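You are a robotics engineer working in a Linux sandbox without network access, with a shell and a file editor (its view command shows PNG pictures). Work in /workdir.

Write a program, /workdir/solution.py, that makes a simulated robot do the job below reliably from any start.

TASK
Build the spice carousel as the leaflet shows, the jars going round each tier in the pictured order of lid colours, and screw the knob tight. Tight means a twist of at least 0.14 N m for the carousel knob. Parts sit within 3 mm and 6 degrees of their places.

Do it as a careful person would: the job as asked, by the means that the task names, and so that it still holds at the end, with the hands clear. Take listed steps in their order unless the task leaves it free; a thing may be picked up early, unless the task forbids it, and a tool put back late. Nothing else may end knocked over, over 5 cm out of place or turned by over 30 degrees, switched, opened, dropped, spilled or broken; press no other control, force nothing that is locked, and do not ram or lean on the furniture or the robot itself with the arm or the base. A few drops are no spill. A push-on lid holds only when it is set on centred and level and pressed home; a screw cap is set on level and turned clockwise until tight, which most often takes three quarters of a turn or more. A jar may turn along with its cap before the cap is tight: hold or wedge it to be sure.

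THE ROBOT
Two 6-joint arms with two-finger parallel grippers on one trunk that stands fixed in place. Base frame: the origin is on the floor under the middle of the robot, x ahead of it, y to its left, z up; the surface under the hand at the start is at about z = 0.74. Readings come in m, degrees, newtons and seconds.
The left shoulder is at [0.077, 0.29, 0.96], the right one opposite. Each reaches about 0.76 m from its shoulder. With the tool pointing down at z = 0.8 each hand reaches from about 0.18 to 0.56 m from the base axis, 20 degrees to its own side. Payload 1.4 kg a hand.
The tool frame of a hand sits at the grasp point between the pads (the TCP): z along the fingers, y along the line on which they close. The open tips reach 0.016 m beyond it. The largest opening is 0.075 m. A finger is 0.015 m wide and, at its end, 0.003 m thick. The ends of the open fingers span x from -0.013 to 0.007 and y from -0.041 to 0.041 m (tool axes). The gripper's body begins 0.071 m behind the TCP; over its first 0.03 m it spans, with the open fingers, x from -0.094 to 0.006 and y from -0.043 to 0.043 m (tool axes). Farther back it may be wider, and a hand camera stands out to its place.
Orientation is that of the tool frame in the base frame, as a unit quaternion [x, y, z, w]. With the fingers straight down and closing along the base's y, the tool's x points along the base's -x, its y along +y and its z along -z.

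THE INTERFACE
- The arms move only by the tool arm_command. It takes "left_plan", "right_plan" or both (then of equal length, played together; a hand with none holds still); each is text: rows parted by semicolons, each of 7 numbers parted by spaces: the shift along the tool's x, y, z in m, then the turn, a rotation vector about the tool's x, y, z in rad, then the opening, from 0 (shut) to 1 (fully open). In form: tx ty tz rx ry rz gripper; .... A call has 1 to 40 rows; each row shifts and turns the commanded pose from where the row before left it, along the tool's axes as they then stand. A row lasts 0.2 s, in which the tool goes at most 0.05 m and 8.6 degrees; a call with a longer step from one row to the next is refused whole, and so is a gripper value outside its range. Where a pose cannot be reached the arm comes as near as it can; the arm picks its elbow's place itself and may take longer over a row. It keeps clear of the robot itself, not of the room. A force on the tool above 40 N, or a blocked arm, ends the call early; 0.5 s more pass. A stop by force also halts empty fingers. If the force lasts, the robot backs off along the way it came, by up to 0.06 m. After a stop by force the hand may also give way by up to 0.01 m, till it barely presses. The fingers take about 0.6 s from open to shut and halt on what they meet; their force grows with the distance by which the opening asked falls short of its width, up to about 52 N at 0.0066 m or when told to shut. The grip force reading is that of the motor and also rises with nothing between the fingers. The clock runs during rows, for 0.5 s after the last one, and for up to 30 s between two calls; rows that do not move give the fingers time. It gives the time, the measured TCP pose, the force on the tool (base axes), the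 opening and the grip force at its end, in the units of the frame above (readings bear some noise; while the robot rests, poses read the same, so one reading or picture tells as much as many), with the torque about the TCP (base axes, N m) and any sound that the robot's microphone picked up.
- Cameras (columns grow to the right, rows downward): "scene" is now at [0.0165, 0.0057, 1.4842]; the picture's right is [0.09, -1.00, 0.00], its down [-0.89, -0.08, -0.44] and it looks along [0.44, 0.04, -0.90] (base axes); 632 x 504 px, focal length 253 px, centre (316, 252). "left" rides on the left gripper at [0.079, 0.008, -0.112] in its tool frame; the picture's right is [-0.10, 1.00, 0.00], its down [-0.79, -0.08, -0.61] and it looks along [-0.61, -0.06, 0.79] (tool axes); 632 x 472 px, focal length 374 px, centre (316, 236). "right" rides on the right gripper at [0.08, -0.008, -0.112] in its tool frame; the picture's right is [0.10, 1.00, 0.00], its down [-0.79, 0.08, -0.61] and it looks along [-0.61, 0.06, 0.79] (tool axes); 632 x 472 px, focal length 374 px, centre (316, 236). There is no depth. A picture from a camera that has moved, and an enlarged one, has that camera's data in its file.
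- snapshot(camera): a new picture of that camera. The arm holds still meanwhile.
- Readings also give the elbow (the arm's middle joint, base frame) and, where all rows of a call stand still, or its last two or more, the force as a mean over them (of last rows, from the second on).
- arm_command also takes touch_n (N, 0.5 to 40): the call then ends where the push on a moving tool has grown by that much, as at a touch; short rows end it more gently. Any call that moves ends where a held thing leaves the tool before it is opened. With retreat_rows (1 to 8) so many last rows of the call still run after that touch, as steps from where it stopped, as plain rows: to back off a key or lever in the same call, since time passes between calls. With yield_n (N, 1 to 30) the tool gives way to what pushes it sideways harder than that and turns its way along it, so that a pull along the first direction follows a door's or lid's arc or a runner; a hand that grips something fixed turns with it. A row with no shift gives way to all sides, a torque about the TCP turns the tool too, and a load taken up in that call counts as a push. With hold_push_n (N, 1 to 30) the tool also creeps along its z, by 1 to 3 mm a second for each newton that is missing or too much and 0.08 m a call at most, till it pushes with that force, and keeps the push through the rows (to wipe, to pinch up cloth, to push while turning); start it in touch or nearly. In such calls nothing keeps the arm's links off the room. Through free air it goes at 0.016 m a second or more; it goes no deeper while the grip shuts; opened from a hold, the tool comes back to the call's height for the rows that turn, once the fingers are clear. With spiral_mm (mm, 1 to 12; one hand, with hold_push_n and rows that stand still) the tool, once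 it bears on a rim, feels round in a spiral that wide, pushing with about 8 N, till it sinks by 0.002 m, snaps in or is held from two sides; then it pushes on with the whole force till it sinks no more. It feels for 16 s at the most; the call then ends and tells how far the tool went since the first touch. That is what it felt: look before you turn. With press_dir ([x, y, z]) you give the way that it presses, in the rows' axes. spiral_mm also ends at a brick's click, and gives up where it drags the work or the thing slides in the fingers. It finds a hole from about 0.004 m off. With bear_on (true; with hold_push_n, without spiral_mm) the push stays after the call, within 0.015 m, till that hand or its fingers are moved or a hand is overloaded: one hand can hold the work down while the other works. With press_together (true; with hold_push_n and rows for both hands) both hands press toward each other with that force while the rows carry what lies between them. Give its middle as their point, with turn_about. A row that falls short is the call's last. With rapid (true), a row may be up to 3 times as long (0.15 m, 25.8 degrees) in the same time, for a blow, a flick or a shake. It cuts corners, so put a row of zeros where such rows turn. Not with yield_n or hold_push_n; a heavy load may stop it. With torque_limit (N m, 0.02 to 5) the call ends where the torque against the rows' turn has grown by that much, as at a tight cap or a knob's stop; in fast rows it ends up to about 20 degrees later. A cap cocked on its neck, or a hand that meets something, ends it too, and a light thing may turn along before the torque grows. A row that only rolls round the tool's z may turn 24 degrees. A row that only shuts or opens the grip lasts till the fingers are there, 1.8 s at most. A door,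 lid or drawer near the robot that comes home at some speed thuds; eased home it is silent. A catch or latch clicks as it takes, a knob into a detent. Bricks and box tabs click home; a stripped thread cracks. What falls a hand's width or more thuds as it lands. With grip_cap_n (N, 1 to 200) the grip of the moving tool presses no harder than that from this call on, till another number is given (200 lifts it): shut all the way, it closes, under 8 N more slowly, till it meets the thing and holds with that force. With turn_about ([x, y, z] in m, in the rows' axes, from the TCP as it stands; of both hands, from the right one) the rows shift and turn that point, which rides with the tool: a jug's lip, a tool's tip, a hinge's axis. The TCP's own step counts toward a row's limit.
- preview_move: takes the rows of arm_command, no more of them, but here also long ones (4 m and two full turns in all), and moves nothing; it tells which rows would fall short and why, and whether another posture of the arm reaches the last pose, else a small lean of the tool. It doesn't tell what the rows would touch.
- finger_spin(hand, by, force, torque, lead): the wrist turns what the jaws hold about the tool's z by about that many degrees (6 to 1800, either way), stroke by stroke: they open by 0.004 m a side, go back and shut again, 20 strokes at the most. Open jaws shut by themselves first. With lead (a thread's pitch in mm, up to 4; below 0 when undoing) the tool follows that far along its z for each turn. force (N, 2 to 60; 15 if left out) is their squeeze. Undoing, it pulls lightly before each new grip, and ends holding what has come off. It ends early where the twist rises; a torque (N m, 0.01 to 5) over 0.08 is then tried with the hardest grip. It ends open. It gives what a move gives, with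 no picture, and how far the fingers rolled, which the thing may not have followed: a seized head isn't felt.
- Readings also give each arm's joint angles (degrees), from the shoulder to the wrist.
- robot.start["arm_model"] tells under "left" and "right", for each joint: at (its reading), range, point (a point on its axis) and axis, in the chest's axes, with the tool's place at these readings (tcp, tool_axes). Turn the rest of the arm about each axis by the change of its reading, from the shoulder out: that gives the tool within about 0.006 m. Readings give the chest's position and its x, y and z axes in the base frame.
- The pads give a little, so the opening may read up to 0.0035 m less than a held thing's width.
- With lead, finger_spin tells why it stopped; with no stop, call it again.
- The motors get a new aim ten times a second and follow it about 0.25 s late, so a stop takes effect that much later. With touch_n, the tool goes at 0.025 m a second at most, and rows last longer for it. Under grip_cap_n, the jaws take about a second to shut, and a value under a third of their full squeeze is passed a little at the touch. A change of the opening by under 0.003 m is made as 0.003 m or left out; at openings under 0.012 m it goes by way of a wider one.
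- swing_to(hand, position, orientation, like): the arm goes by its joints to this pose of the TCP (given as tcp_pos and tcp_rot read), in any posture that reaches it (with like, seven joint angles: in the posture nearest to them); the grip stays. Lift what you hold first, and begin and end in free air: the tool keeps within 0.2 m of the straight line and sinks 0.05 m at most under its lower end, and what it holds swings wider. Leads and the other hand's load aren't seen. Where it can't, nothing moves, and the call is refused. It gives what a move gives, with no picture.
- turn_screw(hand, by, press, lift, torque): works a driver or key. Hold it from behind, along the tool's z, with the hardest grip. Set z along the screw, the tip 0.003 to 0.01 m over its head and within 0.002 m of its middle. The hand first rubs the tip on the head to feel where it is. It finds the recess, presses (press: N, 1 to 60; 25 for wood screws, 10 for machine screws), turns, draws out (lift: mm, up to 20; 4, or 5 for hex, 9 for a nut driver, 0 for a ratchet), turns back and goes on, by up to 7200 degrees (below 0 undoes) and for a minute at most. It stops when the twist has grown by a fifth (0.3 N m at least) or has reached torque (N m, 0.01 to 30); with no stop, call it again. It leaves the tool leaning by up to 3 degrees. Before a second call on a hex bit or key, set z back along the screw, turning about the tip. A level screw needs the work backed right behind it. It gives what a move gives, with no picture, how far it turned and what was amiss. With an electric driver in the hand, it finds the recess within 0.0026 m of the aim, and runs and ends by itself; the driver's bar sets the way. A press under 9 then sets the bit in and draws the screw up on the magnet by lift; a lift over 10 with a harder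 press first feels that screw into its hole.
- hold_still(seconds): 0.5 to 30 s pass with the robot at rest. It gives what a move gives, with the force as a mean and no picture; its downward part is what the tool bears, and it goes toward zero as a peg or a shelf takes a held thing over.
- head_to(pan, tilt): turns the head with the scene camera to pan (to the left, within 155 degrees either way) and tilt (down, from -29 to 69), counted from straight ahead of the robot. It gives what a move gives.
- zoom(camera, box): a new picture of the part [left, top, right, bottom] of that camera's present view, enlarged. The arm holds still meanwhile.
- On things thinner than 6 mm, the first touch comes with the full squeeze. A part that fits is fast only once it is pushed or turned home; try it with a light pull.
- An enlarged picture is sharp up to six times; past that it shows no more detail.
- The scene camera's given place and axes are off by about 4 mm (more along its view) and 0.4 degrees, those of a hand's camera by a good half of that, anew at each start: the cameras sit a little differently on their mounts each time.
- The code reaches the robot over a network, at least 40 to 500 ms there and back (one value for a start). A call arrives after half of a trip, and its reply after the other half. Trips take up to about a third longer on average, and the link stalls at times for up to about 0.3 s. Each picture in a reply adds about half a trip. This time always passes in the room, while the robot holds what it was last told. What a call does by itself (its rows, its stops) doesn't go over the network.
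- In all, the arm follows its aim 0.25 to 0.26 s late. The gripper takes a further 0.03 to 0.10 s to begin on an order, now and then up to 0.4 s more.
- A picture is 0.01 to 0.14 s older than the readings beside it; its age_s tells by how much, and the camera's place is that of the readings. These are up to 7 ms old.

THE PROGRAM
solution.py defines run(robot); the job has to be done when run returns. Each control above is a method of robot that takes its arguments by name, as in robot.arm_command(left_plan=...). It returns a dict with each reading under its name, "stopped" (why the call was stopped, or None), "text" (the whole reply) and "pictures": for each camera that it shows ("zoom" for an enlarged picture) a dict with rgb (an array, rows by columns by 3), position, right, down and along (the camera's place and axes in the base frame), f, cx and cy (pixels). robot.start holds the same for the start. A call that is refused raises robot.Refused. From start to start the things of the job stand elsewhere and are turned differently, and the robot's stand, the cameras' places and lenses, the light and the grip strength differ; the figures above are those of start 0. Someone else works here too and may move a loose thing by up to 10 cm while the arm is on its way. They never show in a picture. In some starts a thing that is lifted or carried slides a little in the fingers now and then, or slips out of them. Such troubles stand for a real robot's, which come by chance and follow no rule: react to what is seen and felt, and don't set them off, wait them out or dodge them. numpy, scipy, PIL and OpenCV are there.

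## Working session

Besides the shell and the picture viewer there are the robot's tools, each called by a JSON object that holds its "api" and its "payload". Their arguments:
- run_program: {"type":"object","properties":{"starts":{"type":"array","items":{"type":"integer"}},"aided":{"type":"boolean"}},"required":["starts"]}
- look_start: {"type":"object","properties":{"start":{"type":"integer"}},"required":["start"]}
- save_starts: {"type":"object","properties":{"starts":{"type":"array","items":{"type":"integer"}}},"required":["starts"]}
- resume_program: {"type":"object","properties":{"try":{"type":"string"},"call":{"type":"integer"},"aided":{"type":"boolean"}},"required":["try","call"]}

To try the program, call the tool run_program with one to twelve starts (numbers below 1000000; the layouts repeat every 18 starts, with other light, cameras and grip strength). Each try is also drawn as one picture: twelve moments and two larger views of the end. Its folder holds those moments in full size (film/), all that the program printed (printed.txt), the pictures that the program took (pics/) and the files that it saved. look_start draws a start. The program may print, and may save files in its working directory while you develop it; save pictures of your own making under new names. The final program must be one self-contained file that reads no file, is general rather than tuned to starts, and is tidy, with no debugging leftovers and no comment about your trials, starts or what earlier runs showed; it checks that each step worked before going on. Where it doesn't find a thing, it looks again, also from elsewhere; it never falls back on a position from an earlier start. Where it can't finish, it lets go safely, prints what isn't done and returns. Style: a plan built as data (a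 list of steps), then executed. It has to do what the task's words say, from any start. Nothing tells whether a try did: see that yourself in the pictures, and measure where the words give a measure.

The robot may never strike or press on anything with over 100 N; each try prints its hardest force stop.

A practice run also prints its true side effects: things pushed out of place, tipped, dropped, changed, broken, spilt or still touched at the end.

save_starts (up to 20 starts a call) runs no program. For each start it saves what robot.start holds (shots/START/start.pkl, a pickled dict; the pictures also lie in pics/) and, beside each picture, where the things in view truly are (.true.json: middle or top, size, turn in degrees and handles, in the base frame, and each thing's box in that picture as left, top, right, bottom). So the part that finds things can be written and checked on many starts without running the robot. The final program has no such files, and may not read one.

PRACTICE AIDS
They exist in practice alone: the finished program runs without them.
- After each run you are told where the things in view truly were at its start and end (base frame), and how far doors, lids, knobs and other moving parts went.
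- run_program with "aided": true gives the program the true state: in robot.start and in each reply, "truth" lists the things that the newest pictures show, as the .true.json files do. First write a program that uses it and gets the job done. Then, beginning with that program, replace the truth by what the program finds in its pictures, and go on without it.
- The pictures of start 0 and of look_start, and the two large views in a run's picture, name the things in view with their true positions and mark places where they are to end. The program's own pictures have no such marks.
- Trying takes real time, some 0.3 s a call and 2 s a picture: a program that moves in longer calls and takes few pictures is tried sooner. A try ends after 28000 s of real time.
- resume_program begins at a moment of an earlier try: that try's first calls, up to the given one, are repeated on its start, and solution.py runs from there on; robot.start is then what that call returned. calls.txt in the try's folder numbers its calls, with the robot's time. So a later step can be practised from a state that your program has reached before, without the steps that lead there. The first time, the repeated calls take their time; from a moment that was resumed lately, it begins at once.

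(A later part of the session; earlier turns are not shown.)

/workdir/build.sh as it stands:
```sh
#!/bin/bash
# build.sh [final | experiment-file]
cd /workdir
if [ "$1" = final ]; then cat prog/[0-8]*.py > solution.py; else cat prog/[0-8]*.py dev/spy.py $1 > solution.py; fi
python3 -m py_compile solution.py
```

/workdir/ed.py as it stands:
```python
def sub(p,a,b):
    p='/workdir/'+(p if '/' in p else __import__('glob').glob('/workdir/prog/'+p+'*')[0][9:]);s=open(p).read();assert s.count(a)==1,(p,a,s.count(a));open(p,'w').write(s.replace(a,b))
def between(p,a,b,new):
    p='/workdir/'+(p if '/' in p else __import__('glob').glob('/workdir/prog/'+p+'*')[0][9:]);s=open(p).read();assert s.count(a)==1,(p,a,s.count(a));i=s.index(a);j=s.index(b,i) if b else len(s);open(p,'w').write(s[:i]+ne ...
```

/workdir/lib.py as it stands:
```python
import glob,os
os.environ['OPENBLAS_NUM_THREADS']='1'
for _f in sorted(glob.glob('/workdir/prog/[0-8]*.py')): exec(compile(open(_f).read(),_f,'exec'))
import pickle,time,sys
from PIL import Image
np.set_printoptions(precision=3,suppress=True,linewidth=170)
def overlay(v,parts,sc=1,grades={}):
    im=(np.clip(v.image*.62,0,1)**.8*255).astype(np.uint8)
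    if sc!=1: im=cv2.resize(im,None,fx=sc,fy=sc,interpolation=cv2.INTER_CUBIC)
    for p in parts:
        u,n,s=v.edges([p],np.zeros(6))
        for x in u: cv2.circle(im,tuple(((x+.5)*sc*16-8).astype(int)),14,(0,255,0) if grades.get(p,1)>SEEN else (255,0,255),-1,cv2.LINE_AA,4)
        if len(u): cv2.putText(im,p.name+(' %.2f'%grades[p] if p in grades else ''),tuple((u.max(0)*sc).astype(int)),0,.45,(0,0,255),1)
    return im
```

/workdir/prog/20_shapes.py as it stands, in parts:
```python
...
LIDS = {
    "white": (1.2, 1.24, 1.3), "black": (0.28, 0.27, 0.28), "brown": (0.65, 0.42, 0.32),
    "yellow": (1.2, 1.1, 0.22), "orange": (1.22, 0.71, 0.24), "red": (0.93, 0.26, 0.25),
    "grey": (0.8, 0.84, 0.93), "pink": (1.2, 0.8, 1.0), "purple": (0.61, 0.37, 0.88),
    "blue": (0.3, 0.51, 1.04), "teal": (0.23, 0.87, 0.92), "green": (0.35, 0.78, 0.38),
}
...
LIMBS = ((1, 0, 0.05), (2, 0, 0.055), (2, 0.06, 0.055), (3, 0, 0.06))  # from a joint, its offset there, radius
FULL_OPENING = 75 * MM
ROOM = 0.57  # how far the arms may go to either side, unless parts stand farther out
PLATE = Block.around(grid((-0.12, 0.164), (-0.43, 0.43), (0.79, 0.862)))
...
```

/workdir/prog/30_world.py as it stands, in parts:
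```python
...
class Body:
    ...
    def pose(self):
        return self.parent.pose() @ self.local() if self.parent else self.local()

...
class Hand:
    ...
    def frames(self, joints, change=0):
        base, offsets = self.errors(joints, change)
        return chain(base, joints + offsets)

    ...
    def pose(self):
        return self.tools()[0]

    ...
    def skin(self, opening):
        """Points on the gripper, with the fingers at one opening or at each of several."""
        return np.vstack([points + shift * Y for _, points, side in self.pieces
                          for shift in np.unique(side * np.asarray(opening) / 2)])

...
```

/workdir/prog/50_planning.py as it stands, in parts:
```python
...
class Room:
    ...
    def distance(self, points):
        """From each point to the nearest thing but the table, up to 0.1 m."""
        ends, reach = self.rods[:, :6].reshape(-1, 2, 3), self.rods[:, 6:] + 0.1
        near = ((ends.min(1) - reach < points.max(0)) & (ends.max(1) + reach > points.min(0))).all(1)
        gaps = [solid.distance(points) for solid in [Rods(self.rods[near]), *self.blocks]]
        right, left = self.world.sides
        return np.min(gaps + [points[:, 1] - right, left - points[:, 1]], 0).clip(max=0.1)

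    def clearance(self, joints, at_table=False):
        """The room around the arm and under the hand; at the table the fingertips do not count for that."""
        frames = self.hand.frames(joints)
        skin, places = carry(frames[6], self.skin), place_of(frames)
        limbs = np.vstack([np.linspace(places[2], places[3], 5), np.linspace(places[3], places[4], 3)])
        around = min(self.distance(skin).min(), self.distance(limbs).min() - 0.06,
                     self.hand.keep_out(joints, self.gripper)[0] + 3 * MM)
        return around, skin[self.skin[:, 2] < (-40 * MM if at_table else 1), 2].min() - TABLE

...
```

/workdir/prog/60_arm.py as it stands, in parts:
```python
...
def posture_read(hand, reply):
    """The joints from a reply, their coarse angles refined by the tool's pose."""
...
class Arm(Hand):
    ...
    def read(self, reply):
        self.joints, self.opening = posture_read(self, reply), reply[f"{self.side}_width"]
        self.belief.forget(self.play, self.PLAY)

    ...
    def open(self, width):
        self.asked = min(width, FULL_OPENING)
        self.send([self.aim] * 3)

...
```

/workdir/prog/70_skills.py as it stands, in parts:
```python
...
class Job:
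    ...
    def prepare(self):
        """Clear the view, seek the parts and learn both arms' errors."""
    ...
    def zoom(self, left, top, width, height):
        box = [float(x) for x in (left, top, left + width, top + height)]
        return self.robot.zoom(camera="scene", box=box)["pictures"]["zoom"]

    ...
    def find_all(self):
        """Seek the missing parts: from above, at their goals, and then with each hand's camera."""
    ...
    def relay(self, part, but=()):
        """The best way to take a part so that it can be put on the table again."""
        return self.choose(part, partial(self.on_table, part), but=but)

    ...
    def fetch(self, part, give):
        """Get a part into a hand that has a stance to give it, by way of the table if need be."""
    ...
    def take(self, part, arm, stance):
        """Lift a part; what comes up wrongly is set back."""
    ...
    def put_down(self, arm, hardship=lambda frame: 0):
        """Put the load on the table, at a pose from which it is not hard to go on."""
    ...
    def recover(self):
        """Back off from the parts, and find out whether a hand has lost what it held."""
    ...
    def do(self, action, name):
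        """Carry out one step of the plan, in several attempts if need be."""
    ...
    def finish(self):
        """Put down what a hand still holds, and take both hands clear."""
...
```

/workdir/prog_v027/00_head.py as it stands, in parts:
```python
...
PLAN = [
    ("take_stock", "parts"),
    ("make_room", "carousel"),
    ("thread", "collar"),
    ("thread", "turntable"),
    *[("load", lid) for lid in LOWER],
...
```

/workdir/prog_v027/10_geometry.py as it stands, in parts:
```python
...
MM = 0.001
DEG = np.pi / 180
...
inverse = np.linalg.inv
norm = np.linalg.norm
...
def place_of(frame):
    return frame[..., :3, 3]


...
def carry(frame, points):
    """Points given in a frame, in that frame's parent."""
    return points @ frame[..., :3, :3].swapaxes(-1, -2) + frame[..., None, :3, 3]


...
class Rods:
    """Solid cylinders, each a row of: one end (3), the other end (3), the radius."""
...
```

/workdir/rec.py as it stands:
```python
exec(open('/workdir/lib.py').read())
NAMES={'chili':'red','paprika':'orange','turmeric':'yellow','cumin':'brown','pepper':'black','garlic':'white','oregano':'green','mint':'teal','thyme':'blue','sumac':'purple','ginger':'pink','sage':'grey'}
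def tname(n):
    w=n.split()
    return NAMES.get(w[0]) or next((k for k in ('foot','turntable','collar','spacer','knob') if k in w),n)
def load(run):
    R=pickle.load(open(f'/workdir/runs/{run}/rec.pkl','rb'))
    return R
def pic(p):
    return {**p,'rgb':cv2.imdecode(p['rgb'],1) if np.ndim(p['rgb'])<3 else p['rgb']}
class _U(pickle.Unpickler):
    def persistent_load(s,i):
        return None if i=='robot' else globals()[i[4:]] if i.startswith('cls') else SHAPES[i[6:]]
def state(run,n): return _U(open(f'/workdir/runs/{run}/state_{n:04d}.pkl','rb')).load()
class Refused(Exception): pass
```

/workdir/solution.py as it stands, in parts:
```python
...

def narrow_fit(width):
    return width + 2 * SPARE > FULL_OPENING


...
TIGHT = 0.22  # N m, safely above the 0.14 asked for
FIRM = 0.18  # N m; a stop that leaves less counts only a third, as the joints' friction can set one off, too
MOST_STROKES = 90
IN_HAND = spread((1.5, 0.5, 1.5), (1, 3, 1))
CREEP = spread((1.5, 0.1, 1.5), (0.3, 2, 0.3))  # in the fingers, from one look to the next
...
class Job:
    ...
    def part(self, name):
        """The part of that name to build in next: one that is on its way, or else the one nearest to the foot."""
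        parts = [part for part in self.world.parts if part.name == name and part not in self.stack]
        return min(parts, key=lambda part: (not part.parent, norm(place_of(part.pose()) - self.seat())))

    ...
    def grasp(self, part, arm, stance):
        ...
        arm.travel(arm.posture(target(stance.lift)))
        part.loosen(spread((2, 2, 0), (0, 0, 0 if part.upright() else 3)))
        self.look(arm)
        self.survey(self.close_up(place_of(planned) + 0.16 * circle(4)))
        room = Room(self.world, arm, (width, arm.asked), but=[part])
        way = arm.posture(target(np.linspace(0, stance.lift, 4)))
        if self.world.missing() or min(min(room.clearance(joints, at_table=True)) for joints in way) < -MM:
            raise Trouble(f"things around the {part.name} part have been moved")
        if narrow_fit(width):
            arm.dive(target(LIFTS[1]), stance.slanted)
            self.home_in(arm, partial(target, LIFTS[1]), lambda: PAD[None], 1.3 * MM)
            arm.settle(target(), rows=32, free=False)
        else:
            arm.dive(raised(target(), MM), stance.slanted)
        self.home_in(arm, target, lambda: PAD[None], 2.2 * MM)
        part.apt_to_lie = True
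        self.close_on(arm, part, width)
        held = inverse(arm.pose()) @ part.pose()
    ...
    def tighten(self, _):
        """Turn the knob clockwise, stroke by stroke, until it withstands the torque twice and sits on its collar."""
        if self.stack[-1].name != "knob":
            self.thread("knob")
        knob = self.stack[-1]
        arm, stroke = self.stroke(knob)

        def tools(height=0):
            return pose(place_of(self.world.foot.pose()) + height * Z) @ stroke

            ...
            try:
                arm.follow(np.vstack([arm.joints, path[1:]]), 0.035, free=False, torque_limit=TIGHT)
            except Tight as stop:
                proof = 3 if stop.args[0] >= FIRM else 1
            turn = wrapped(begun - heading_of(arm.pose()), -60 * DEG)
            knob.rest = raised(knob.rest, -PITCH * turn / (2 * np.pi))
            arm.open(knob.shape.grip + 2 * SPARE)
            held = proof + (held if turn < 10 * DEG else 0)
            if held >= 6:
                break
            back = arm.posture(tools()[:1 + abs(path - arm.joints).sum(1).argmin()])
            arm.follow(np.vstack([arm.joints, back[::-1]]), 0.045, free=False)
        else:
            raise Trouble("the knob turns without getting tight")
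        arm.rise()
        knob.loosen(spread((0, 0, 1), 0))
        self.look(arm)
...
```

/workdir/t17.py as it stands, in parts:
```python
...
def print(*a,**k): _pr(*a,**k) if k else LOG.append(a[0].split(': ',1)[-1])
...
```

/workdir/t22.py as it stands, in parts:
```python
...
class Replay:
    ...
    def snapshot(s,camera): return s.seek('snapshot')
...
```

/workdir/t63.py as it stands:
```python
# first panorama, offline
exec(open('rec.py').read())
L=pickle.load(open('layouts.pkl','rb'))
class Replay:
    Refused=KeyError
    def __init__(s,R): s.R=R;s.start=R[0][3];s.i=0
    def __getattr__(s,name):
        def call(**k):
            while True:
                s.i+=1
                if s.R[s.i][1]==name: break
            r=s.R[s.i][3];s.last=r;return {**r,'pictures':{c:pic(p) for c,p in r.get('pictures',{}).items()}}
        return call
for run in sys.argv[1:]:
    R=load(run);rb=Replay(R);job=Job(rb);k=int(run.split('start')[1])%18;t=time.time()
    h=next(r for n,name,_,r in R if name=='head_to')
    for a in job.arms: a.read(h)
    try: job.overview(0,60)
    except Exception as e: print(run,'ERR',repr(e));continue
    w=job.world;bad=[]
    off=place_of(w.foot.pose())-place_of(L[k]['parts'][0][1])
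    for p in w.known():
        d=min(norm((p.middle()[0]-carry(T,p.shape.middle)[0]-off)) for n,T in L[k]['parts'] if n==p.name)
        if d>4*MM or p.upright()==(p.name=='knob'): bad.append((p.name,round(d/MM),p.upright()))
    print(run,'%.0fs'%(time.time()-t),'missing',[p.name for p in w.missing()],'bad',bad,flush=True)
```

```bash
cd /workdir && export OMP_NUM_THREADS=1; RUNS=$(ls -d runs/02[56]*/rec.pkl | cut -d/ -f2); (timeout 400 python3 t63.py $(echo $RUNS | cut -d' ' -f1-10) > /tmp/a.txt 2>&1 & timeout 400 python3 t63.py $(echo $RUNS | cut -d' ' -f11-30) > /tmp/b.txt 2>&1; wait); cat /tmp/a.txt /tmp/b.txt | wc -l; cat /tmp/a.txt /tmp/b.txt | grep -v "missing \[\] bad \[\]"
cat > dev/x12.py <<'EOF'
def experiment(robot):
    global grips
    job=Job(robot);job.prepare();job.do(*PLAN[0]);w=job.world;plain=grips
    def lying(part,arm,held,f=job.table_stances): return (s for s in f(part,arm,held) if (s.tool@held)[2,2]<.7)
    job.table_stances=lying
    jars=sorted([p for p in w.parts if p.name in LIDS],key=lambda p:norm(abs(place_of(p.pose())[:2])-(.38,.25)))[:3]
    for jar in jars:
        try:
            grips=plain;job.recover();job.find_all()
            arm,_=job.fetch(jar,partial(job.on_table,jar));job.put_down(arm)
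            grips=lambda shape,frame:((c,t) for c,t in plain(shape,frame) if abs((inverse(t[0])@frame)[1,2])>.7)
            for _ in range(2):
                job.find_all();_,arm,stance=job.relay(jar);job.take(jar,arm,stance);print('by ends',jar.name,'%.1f'%(arm.opening/MM));job.put_down(arm)
        except Trouble as e: print(jar.name,e)
    grips=plain;job.finish()
EOF
./build.sh dev/x12.py
```

```text
22
025_start72 12s missing [] bad [('turntable', 5, np.True_), ('turntable', 4, np.True_)]
025_start73 12s missing ['knob'] bad []
025_start75 12s missing [] bad [('knob', 5, np.False_)]
025_start83 13s missing ['spacer'] bad []
026_start90 12s missing [] bad [('turntable', 5, np.True_), ('turntable', 4, np.True_)]
026_start91 12s missing ['knob'] bad []
026_start93 13s missing [] bad [('knob', 5, np.False_)]
026_start95 13s missing ['white'] bad []
026_start97 13s missing [] bad [('knob', 4, np.False_)]
026_start98 12s missing [] bad [('knob', 6, np.False_)]
026_start99 13s missing ['collar'] bad []
```

{"api": "run_program", "payload": {"starts": [3,8], "aided": true}}

```text
start 3: the program ran to its end; ended at 506 s after 227 calls; force stops 0; side effects: none; picture: runs/031_start3/film.png
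truly, at the start (base frame, m): carousel foot middle [0.416, -0.057, 0.834], turned -90.0 degrees; jar turntable middle [0.514, 0.294, 0.76], turned -14.0 degrees; brass collar middle [0.298, -0.117, 0.746], turned 46.0 degrees; jar turntable middle [0.458, -0.449, 0.76], turned 0.0 degrees; brass collar middle [0.229, 0.017, 0.746], turned -22.0 degrees; spacer tube middle [0.394, 0.061, 0.765], turned 110.0 degrees; chili jar middle [0.451, 0.086, 0.774], turned -69.0 degrees; paprika jar middle [0.501, -0.192, 0.774], turned 94.0 degrees; turmeric jar middle [0.238, 0.095, 0.774], turned -32.0 degrees; cumin jar middle [0.292, -0.411, 0.774], turned -45.0 degrees; pepper jar middle [0.489, -0.281, 0.774], turned -174.0 degrees; garlic jar middle [0.35, 0.139, 0.774], turned 168.0 degrees; oregano jar middle [0.35, -0.323, 0.774], turned -88.0 degrees; mint jar middle [0.573, 0.027, 0.774], turned 89.0 degrees; thyme jar middle [0.556, -0.085, 0.774], turned -13.0 degrees; sumac jar middle [0.385, -0.184, 0.774], turned -85.0 degrees
truly, at the end (base frame, m): carousel foot middle [0.416, -0.057, 0.834], turned -90.0 degrees; jar turntable middle [0.514, 0.294, 0.76], turned -14.0 degrees; brass collar middle [0.298, -0.117, 0.746], turned 46.0 degrees; jar turntable middle [0.458, -0.449, 0.76], turned 0.0 degrees; brass collar middle [0.229, 0.017, 0.746], turned -22.0 degrees; spacer tube middle [0.394, 0.061, 0.765], turned 110.0 degrees; chili jar middle [0.451, 0.086, 0.774], turned -69.0 degrees; paprika jar middle [0.501, -0.192, 0.774], turned 94.0 degrees; turmeric jar middle [0.238, 0.095, 0.774], turned -32.0 degrees; cumin jar middle [0.292, -0.411, 0.774], turned -45.0 degrees; pepper jar middle [0.489, -0.281, 0.774], turned -174.0 degrees;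 garlic jar middle [0.35, 0.139, 0.774], turned 168.0 degrees; oregano jar middle [0.381, -0.333, 0.76], turned -180.0 degrees; mint jar middle [0.573, 0.027, 0.774], turned 89.0 degrees; thyme jar middle [0.556, -0.085, 0.774], turned -13.0 degrees; sumac jar middle [0.338, -0.175, 0.76], turned 10.0 degrees
by ends grey 67.7
by ends grey 67.7
by ends purple 67.7
by ends purple 67.7
by ends green 67.7
by ends green 67.7
calls 227 t 506.2 cpu 91

start 8: the program ran to its end; ended at 328 s after 128 calls; force stops 0; side effects: none; picture: runs/031_start8/film.png
truly, at the start (base frame, m): carousel foot middle [0.524, 0.028, 0.834], turned -85.0 degrees; jar turntable middle [0.455, 0.476, 0.76], turned 99.0 degrees; brass collar middle [0.441, 0.257, 0.746], turned -3.0 degrees; jar turntable middle [0.594, -0.311, 0.76], turned -18.0 degrees; brass collar middle [0.271, 0.051, 0.746], turned -68.0 degrees; spacer tube middle [0.402, -0.1, 0.765], turned -65.0 degrees; chili jar middle [0.38, 0.141, 0.774], turned 161.0 degrees; paprika jar middle [0.309, -0.053, 0.774], turned -88.0 degrees; turmeric jar middle [0.458, 0.194, 0.774], turned -157.0 degrees; cumin jar middle [0.314, -0.138, 0.774], turned -11.0 degrees; pepper jar middle [0.62, -0.123, 0.774], turned 115.0 degrees; garlic jar middle [0.482, 0.315, 0.774], turned 103.0 degrees; oregano jar middle [0.394, -0.197, 0.774], turned 94.0 degrees; mint jar middle [0.296, 0.225, 0.774], turned -14.0 degrees; thyme jar middle [0.319, -0.329, 0.774], turned -86.0 degrees; sumac jar middle [0.543, 0.308, 0.774], turned -177.0 degrees
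truly, at the end (base frame, m): carousel foot middle [0.524, 0.028, 0.834], turned -85.0 degrees; jar turntable middle [0.455, 0.476, 0.76], turned 99.0 degrees; brass collar middle [0.441, 0.257, 0.746], turned -3.0 degrees; jar turntable middle [0.594, -0.311, 0.76], turned -18.0 degrees; brass collar middle [0.271, 0.051, 0.746], turned -68.0 degrees; spacer tube middle [0.402, -0.1, 0.765], turned -65.0 degrees; chili jar middle [0.38, 0.141, 0.774], turned 161.0 degrees; paprika jar middle [0.309, -0.053, 0.774], turned -88.0 degrees; turmeric jar middle [0.323, 0.123, 0.76], turned 20.0 degrees; cumin jar middle [0.314, -0.138, 0.774], turned -11.0 degrees; pepper jar middle [0.62, -0.123, 0.774], turned 115.0 degrees; garlic jar middle [0.482, 0.315, 0.774], turned 103.0 degrees; oregano jar middle [0.304, 0.37, 0.76], turned 41.0 degrees; mint jar middle [0.296, 0.225, 0.774], turned -14.0 degrees; thyme jar middle [0.319, -0.329, 0.774], turned -86.0 degrees; sumac jar middle [0.543, 0.308, 0.774], turned -177.0 degrees
LEANT 47 the left forearm leant on something, up to 5 N
green the left arm was stopped: leant on something
teal things around the teal part have been moved
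by ends yellow 67.5
by ends yellow 67.5
calls 128 t 328.2 cpu 90
```

```bash
cd /workdir && grep -B12 -A8 "LEANT 47" runs/031_start8/dev.txt | grep -v "belief-truth" | cut -c1-200; grep -h -A1 "^#109[68] " runs/028_start5/dev.txt | cut -c1-150; grep -l LEANT runs/*/printed.txt; cp prog/40_vision.py /tmp/40_new.py; cp prog_v027/40_vision.py prog/40_vision.py; python3 t63.py 025_start73 026_start91 025_start83 026_start95 026_start99; cp /tmp/40_new.py prog/40_vision.py
```

```text
   bring cost 2.42 tilt -39 head -50 lift 90 to [271.04 392.67 759.  ]
#41 view scene: turntable 0.99 | missing []
#42 118.6s arm_command {'left_plan': 27} F[0.6, 0.0, -2.2] T[-0.02, 0.03, 0.0] w39.0 g26 
      follow left q [-10.79  37.1   13.41 -19.08  24.07 -33.2 ] err [-0.   -0.1   0.31  0.02 -0.09  0.03] mm [-1.69  0.06 -0.02] fric [1.19 0.99 0.98 0.88 0.98 0.89]
#43 119.5s swing_to {'hand': 'left'} F[0.0, -0.1, -1.9] T[-0.03, -0.01, -0.03] w39.0 g26 
#44 view left: turntable 0.99 green 0.85 | missing []
#45 123.0s arm_command {'left_plan': 11} F[0.6, 0.4, -0.8] T[-0.01, 0.02, 0.0] w39.0 g26 
      follow left q [-11.11  49.53  13.85 -31.25  24.69 -33.17] err [-0.03 -0.4  -0.23  0.49 -0.09 -0.04] mm [ 1.22 -0.55  2.73] fric [1.19 1.03 0.98 0.94 0.98 0.89]
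#46 view left: green 0.89 turntable 1.00 teal 1.00 | missing []
PRINT LEANT 47 the left forearm leant on something, up to 5 N
#47 127.7s arm_command {'left_plan': 17, 'rapid': True} F[0.4, 0.4, 0.2] T[-0.02, 0.02, 0.04] w39.0 g26 
#48 128.7s swing_to {'hand': 'left'} F[-0.6, -0.9, -0.5] T[0.04, 0.03, -0.03] w39.0 g26 
PRINT green the left arm was stopped: leant on something
#49 130.5s arm_command {'left_plan': 5, 'grip_cap_n': 30} F[0.0, -0.9, -0.8] T[-0.01, 0.03, -0.05] w39.0 g26 
#50 133.6s arm_command {'left_plan': 12} F[-0.5, -0.2, -1.5] T[-0.05, -0.01, 0.01] w39.0 g26 
      follow left q [-10.84  37.55  12.21 -18.56  24.88 -33.47] err [-0.03 -0.1   0.1   0.33  0.04  0.01] mm [-1.23  0.21  1.16] fric [1.19 1.02 0.98 0.9  0.98 0.89]
   choice teal left cost 0.53 tilt 55 head -60 lift 90 slant 0 at [295.41 227.44 740.01]
#51 161.2s arm_command {'left_plan': 23} F[-0.2, -0.1, 0.7] T[0.08, -0.01, 0.02] w55.0 g0 
#1096 1910.6s arm_command {'left_plan': 17, 'rapid': True} F[1.1, 0.1, -0.9] T[-0.01, 0.01, 0.02] w74.9 g0 
      settle left err [ 0.04 -0.    0.09 -0.01  0.02 -0.07] mm [-0.58  0.17  0.05] bias [ 0.04  0.03  0.08  0.11 -0.02 -0.07]
--
#1098 1918.5s arm_command {'left_plan': 33, 'rapid': True} F[0.2, -0.9, 4.9] T[-0.03, 0.04, -0.02] w74.9 g0 
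      settle left err [-0.23 -3.1  -1.16  0.1   0.1   0.02] mm [17.79  1.03  3.9 ] bias [ 0.04  0.03  0.08  0.11 -0.02 -0.07]
runs/028_start5/printed.txt
runs/031_start8/printed.txt
025_start73 11s missing ['knob'] bad []
026_start91 11s missing ['knob'] bad []
025_start83 11s missing ['spacer'] bad []
026_start95 11s missing ['white'] bad []
026_start99 11s missing ['collar'] bad []
```

```bash
cd /workdir && cat > t80.py <<'EOF'
exec(open('rec.py').read())
for run,st,calls in (('031_start8',None,(45,47)),('028_start5',823,(1096,1098,1101))):
    R={n:r for n,_,_,r in load(run)};st=st or min(int(f[-8:-4]) for f in glob.glob(f'runs/{run}/state_*'))
    job=state(run,st);a=job.arms[0]
    for n in calls:
        a.joints=posture_read(a,R[n]);F=a.frames(a.joints);sk=a.skin(.04);P=carry(F[6],sk);m=sk[:,2]<-.04;i=P[m][:,2].argmin()
        print(run,n,'q',(a.joints/DEG).round(),'j3',place_of(F[3]),'j4',place_of(F[4]),'lowest body',P[m][i],'tool',sk[m][i])
        for j in (1,2,3):
            print('    limb',j,'to gripper',Rods([np.r_[place_of(F[j]),place_of(F[j+1]),0]]).distance(P).min().round(3),end='')
        print()
    print([l for l in R[calls[1]]['text'].split('\n') if 'leant' in l])
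EOF
python3 t80.py; cat > dev/x13.py <<'EOF'
def experiment(robot):
    robot.head_to(pan=45,tilt=60);robot.snapshot(camera='scene');robot.zoom(camera='scene',box=[200,130,440,320]);robot.snapshot(camera='left')
EOF
./build.sh dev/x13.py
```

```text
031_start8 45 q [-11.  50.  14. -31.  25. -33.] j3 [0.44  0.232 0.939] j4 [0.401 0.24  0.877] lowest body [0.417 0.292 0.763] tool [-0.094  0.046 -0.06 ]
    limb 1 to gripper 0.172    limb 2 to gripper 0.064    limb 3 to gripper 0.004
031_start8 47 q [-11.  50.  14. -33.  25. -33.] j3 [0.441 0.233 0.936] j4 [0.403 0.24  0.874] lowest body [0.351 0.232 0.759] tool [-0.094 -0.046 -0.06 ]
    limb 1 to gripper 0.175    limb 2 to gripper 0.064    limb 3 to gripper 0.004
['the left forearm leant on something, up to 5 N']
028_start5 1096 q [  4.  39.  33. -32.   5.  -7.] j3 [0.386 0.332 0.953] j4 [0.337 0.329 0.898] lowest body [0.305 0.375 0.785] tool [-0.094  0.046 -0.06 ]
    limb 1 to gripper 0.086    limb 2 to gripper 0.07    limb 3 to gripper 0.003
028_start5 1098 q [  4.  39.  38. -42.   5.  -7.] j3 [0.367 0.332 0.941] j4 [0.323 0.328 0.881] lowest body [0.298 0.284 0.766] tool [-0.094 -0.046 -0.06 ]
    limb 1 to gripper 0.088    limb 2 to gripper 0.07    limb 3 to gripper 0.003
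028_start5 1101 q [  4.  39.  38. -42.   5.  -7.] j3 [0.367 0.332 0.941] j4 [0.323 0.328 0.881] lowest body [0.298 0.283 0.766] tool [-0.094 -0.046 -0.06 ]
    limb 1 to gripper 0.088    limb 2 to gripper 0.07    limb 3 to gripper 0.003
['the left forearm leant on something, up to 17 N']
```

{"api": "resume_program", "payload": {"try": "031_start8", "call": 47}}

```text
start 8: the program ran to its end; ended at 131 s after 4 calls; force stops 0; side effects: sc oregano is still touched; sc turmeric is still touched; picture: runs/032_start8/film.png
truly, at the start (base frame, m): carousel foot middle [0.524, 0.028, 0.834], turned -85.0 degrees; jar turntable middle [0.455, 0.476, 0.76], turned 99.0 degrees; brass collar middle [0.441, 0.257, 0.746], turned -3.0 degrees; jar turntable middle [0.594, -0.311, 0.76], turned -18.0 degrees; brass collar middle [0.271, 0.051, 0.746], turned -68.0 degrees; spacer tube middle [0.402, -0.1, 0.765], turned -65.0 degrees; chili jar middle [0.38, 0.141, 0.774], turned 161.0 degrees; paprika jar middle [0.309, -0.053, 0.774], turned -88.0 degrees; turmeric jar middle [0.458, 0.194, 0.774], turned -157.0 degrees; cumin jar middle [0.314, -0.138, 0.774], turned -11.0 degrees; pepper jar middle [0.62, -0.123, 0.774], turned 115.0 degrees; garlic jar middle [0.482, 0.315, 0.774], turned 103.0 degrees; oregano jar middle [0.394, -0.197, 0.774], turned 94.0 degrees; mint jar middle [0.296, 0.225, 0.774], turned -14.0 degrees; thyme jar middle [0.319, -0.329, 0.774], turned -86.0 degrees; sumac jar middle [0.543, 0.308, 0.774], turned -177.0 degrees
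truly, at the end (base frame, m): carousel foot middle [0.524, 0.028, 0.834], turned -85.0 degrees; jar turntable middle [0.455, 0.476, 0.76], turned 99.0 degrees; brass collar middle [0.441, 0.257, 0.746], turned -3.0 degrees; jar turntable middle [0.594, -0.311, 0.76], turned -18.0 degrees; brass collar middle [0.271, 0.051, 0.746], turned -68.0 degrees; spacer tube middle [0.402, -0.1, 0.765], turned -65.0 degrees; chili jar middle [0.38, 0.141, 0.774], turned 161.0 degrees; paprika jar middle [0.309, -0.053, 0.774], turned -88.0 degrees; turmeric jar middle [0.459, 0.193, 0.774], turned -158.0 degrees; cumin jar middle [0.314, -0.138, 0.774], turned -11.0 degrees; pepper jar middle [0.62, -0.123, 0.774], turned 115.0 degrees; garlic jar middle [0.482, 0.315, 0.774], turned 103.0 degrees; oregano jar middle [0.299, 0.364, 0.763], turned -147.0 degrees; mint jar middle [0.296, 0.225, 0.774], turned -14.0 degrees; thyme jar middle [0.319, -0.329, 0.774], turned -86.0 degrees; ginger jar middle [0.558, 0.203, 0.774], turned 32.0 degrees
calls 4 t 129.5 cpu 0
```

```bash
cd /workdir && ls runs/032_start8/pics | tail -8; python3 - <<'EOF'
import cv2,glob,numpy as np
z=cv2.imread(sorted(glob.glob('runs/032_start8/pics/*zoom.png'))[-1]);f=cv2.imread('runs/032_start8/film.png')
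cv2.imwrite('pics/m1.png',np.hstack([z,cv2.resize(f[600:,60:580],(655,504))]))
EOF
```

```text
063_scene.json
063_scene.png
064_zoom.json
064_zoom.png
065_left.json
065_left.png
```

View /workdir/pics/m1.png

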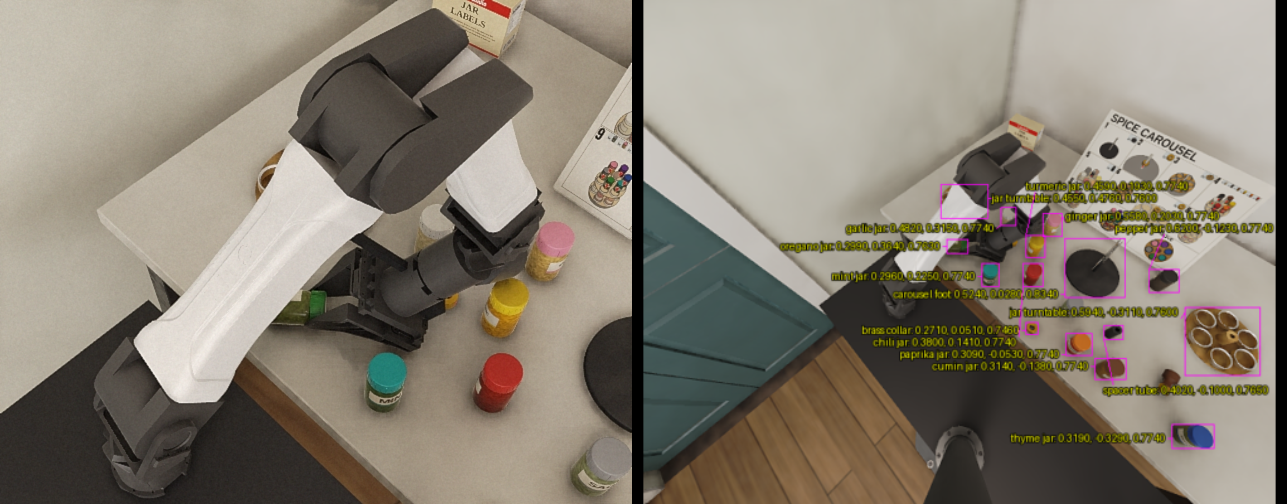

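```bash
cd /workdir && python3 - <<'EOF'
from ed import *
sub('50','''        limbs = np.vstack([np.linspace(places[2], places[3], 5), np.linspace(places[3], places[4], 3)])
''','''        limbs = np.vstack([np.linspace(places[2], places[3], 5), np.linspace(places[3], places[4], 3),
                           carry(frames[3], WRIST_MOTOR)])
''')
sub('20','''FULL_OPENING = 75 * MM
''','''WRIST_MOTOR = np.array([(0.035, 0, -0.074)])  # in the frame of the wrist's first joint
FULL_OPENING = 75 * MM
''')
EOF
export OMP_NUM_THREADS=1; (timeout 575 python3 t17.py 0 0 1 2 3 4 5 6 7 8 > /tmp/a.txt 2>&1 & timeout 575 python3 t17.py 0 9 10 11 12 13 14 15 16 17 > /tmp/b.txt 2>&1; wait); cat /tmp/a.txt /tmp/b.txt | cut -c1-330
```

```text
0 | 0 | 53s | knob [0.354 0.086] 9s: put lying [0.41 0.3 ]
1 | 0 | 54s | knob [ 0.191 -0.225] 9s: put lying [ 0.41 -0.36]
2 | 0 | 42s | carousel  4s: orange r 0.1 t50 h50 l90, put standing [ 0.34 -0.01] | teal [0.612 0.095] 12s: spin 80, purple r 1.5 t60 h-30 l90
3 | 0 | 49s | purple [ 0.386 -0.182] 7s: path 4s
4 | 0 | 42s | carousel  6s: purple l 0.1 t35 h-30 l90, put standing [0.5  0.23]
5 | 0 | 33s
6 | 0 | 46s
7 | 0 | 60s | blue [ 0.568 -0.156] 14s: spin 80, pink l 1.2 t45 h-50 l90 | teal [0.695 0.247] 13s: spin 80, blue l 1.3 t40 h-100 l30
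8 | 0 | 55s | knob  0s: l stroke 80 slack 41 tilt 45 | purple [0.543 0.311] 5s: spin 80, grey r 0.2 t50 h-0 l90 | blue [ 0.319 -0.327] 11s: spin 80, purple l 1.0 t45 h-90 l60 | green [ 0.394 -0.194] 16s: spin 80, blue l 1.3 t45 h-60 l90
9 | 0 | 51s
10 | 0 | 36s
11 | 0 | 50s | carousel  14s: knob l 0.4 t-20 h-73 l90, put standing [0.44 0.36]
12 | 0 | 38s
13 | 0 | 46s | knob  0s: r stroke 80 slack 39 tilt 45
14 | 0 | 50s | carousel  13s: blue r 0.1 t5 h30 l90, put standing [ 0.35 -0.31]
15 | 0 | 38s
16 | 0 | 34s
17 | 0 | 57s | carousel  14s: collar r 0.2 t-10 h40 l90, put standing [ 0.35 -0.26]
```

```bash
cd /workdir && python3 - <<'EOF'
from ed import *
sub('50','''def narrow_fit(width):
''','''def narrow_fit(width):
    """Whether the open fingers leave less than the usual room beside a part."""
''')
sub('70','''        if narrow_fit(width):
''','''        if narrow_fit(width):  # line the fingers up above the part first
''')
sub('70','''MOST_STROKES = 90
''','''PROOF = 6  # what the stops in a row must add up to while the knob stands still
MOST_STROKES = 90
''')
sub('70','''FIRM = 0.18  # N m; a stop that leaves less counts only a third, as the joints' friction can set one off, too
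''','''FIRM = 0.18  # N m; a stop that leaves less counts 1 instead of 3, as the joints' friction can set one off, too
''')
sub('70','if held >= 6:','if held >= PROOF:')
sub('70','until it withstands the torque twice and sits on its collar','until it keeps withstanding the torque and sits on its collar')
EOF
./build.sh final && awk 'length>122' solution.py | wc -l; python3 -m pyflakes solution.py 2>/dev/null | head; diff solution_v027.py solution.py | grep -c '^[<>]'; grep -n -i "trial\|debug\|start [0-9]\|truth\|open(\"" solution.py; cp solution.py solution_v033.py; cp -r prog prog_v033
```

```text
0
74
```

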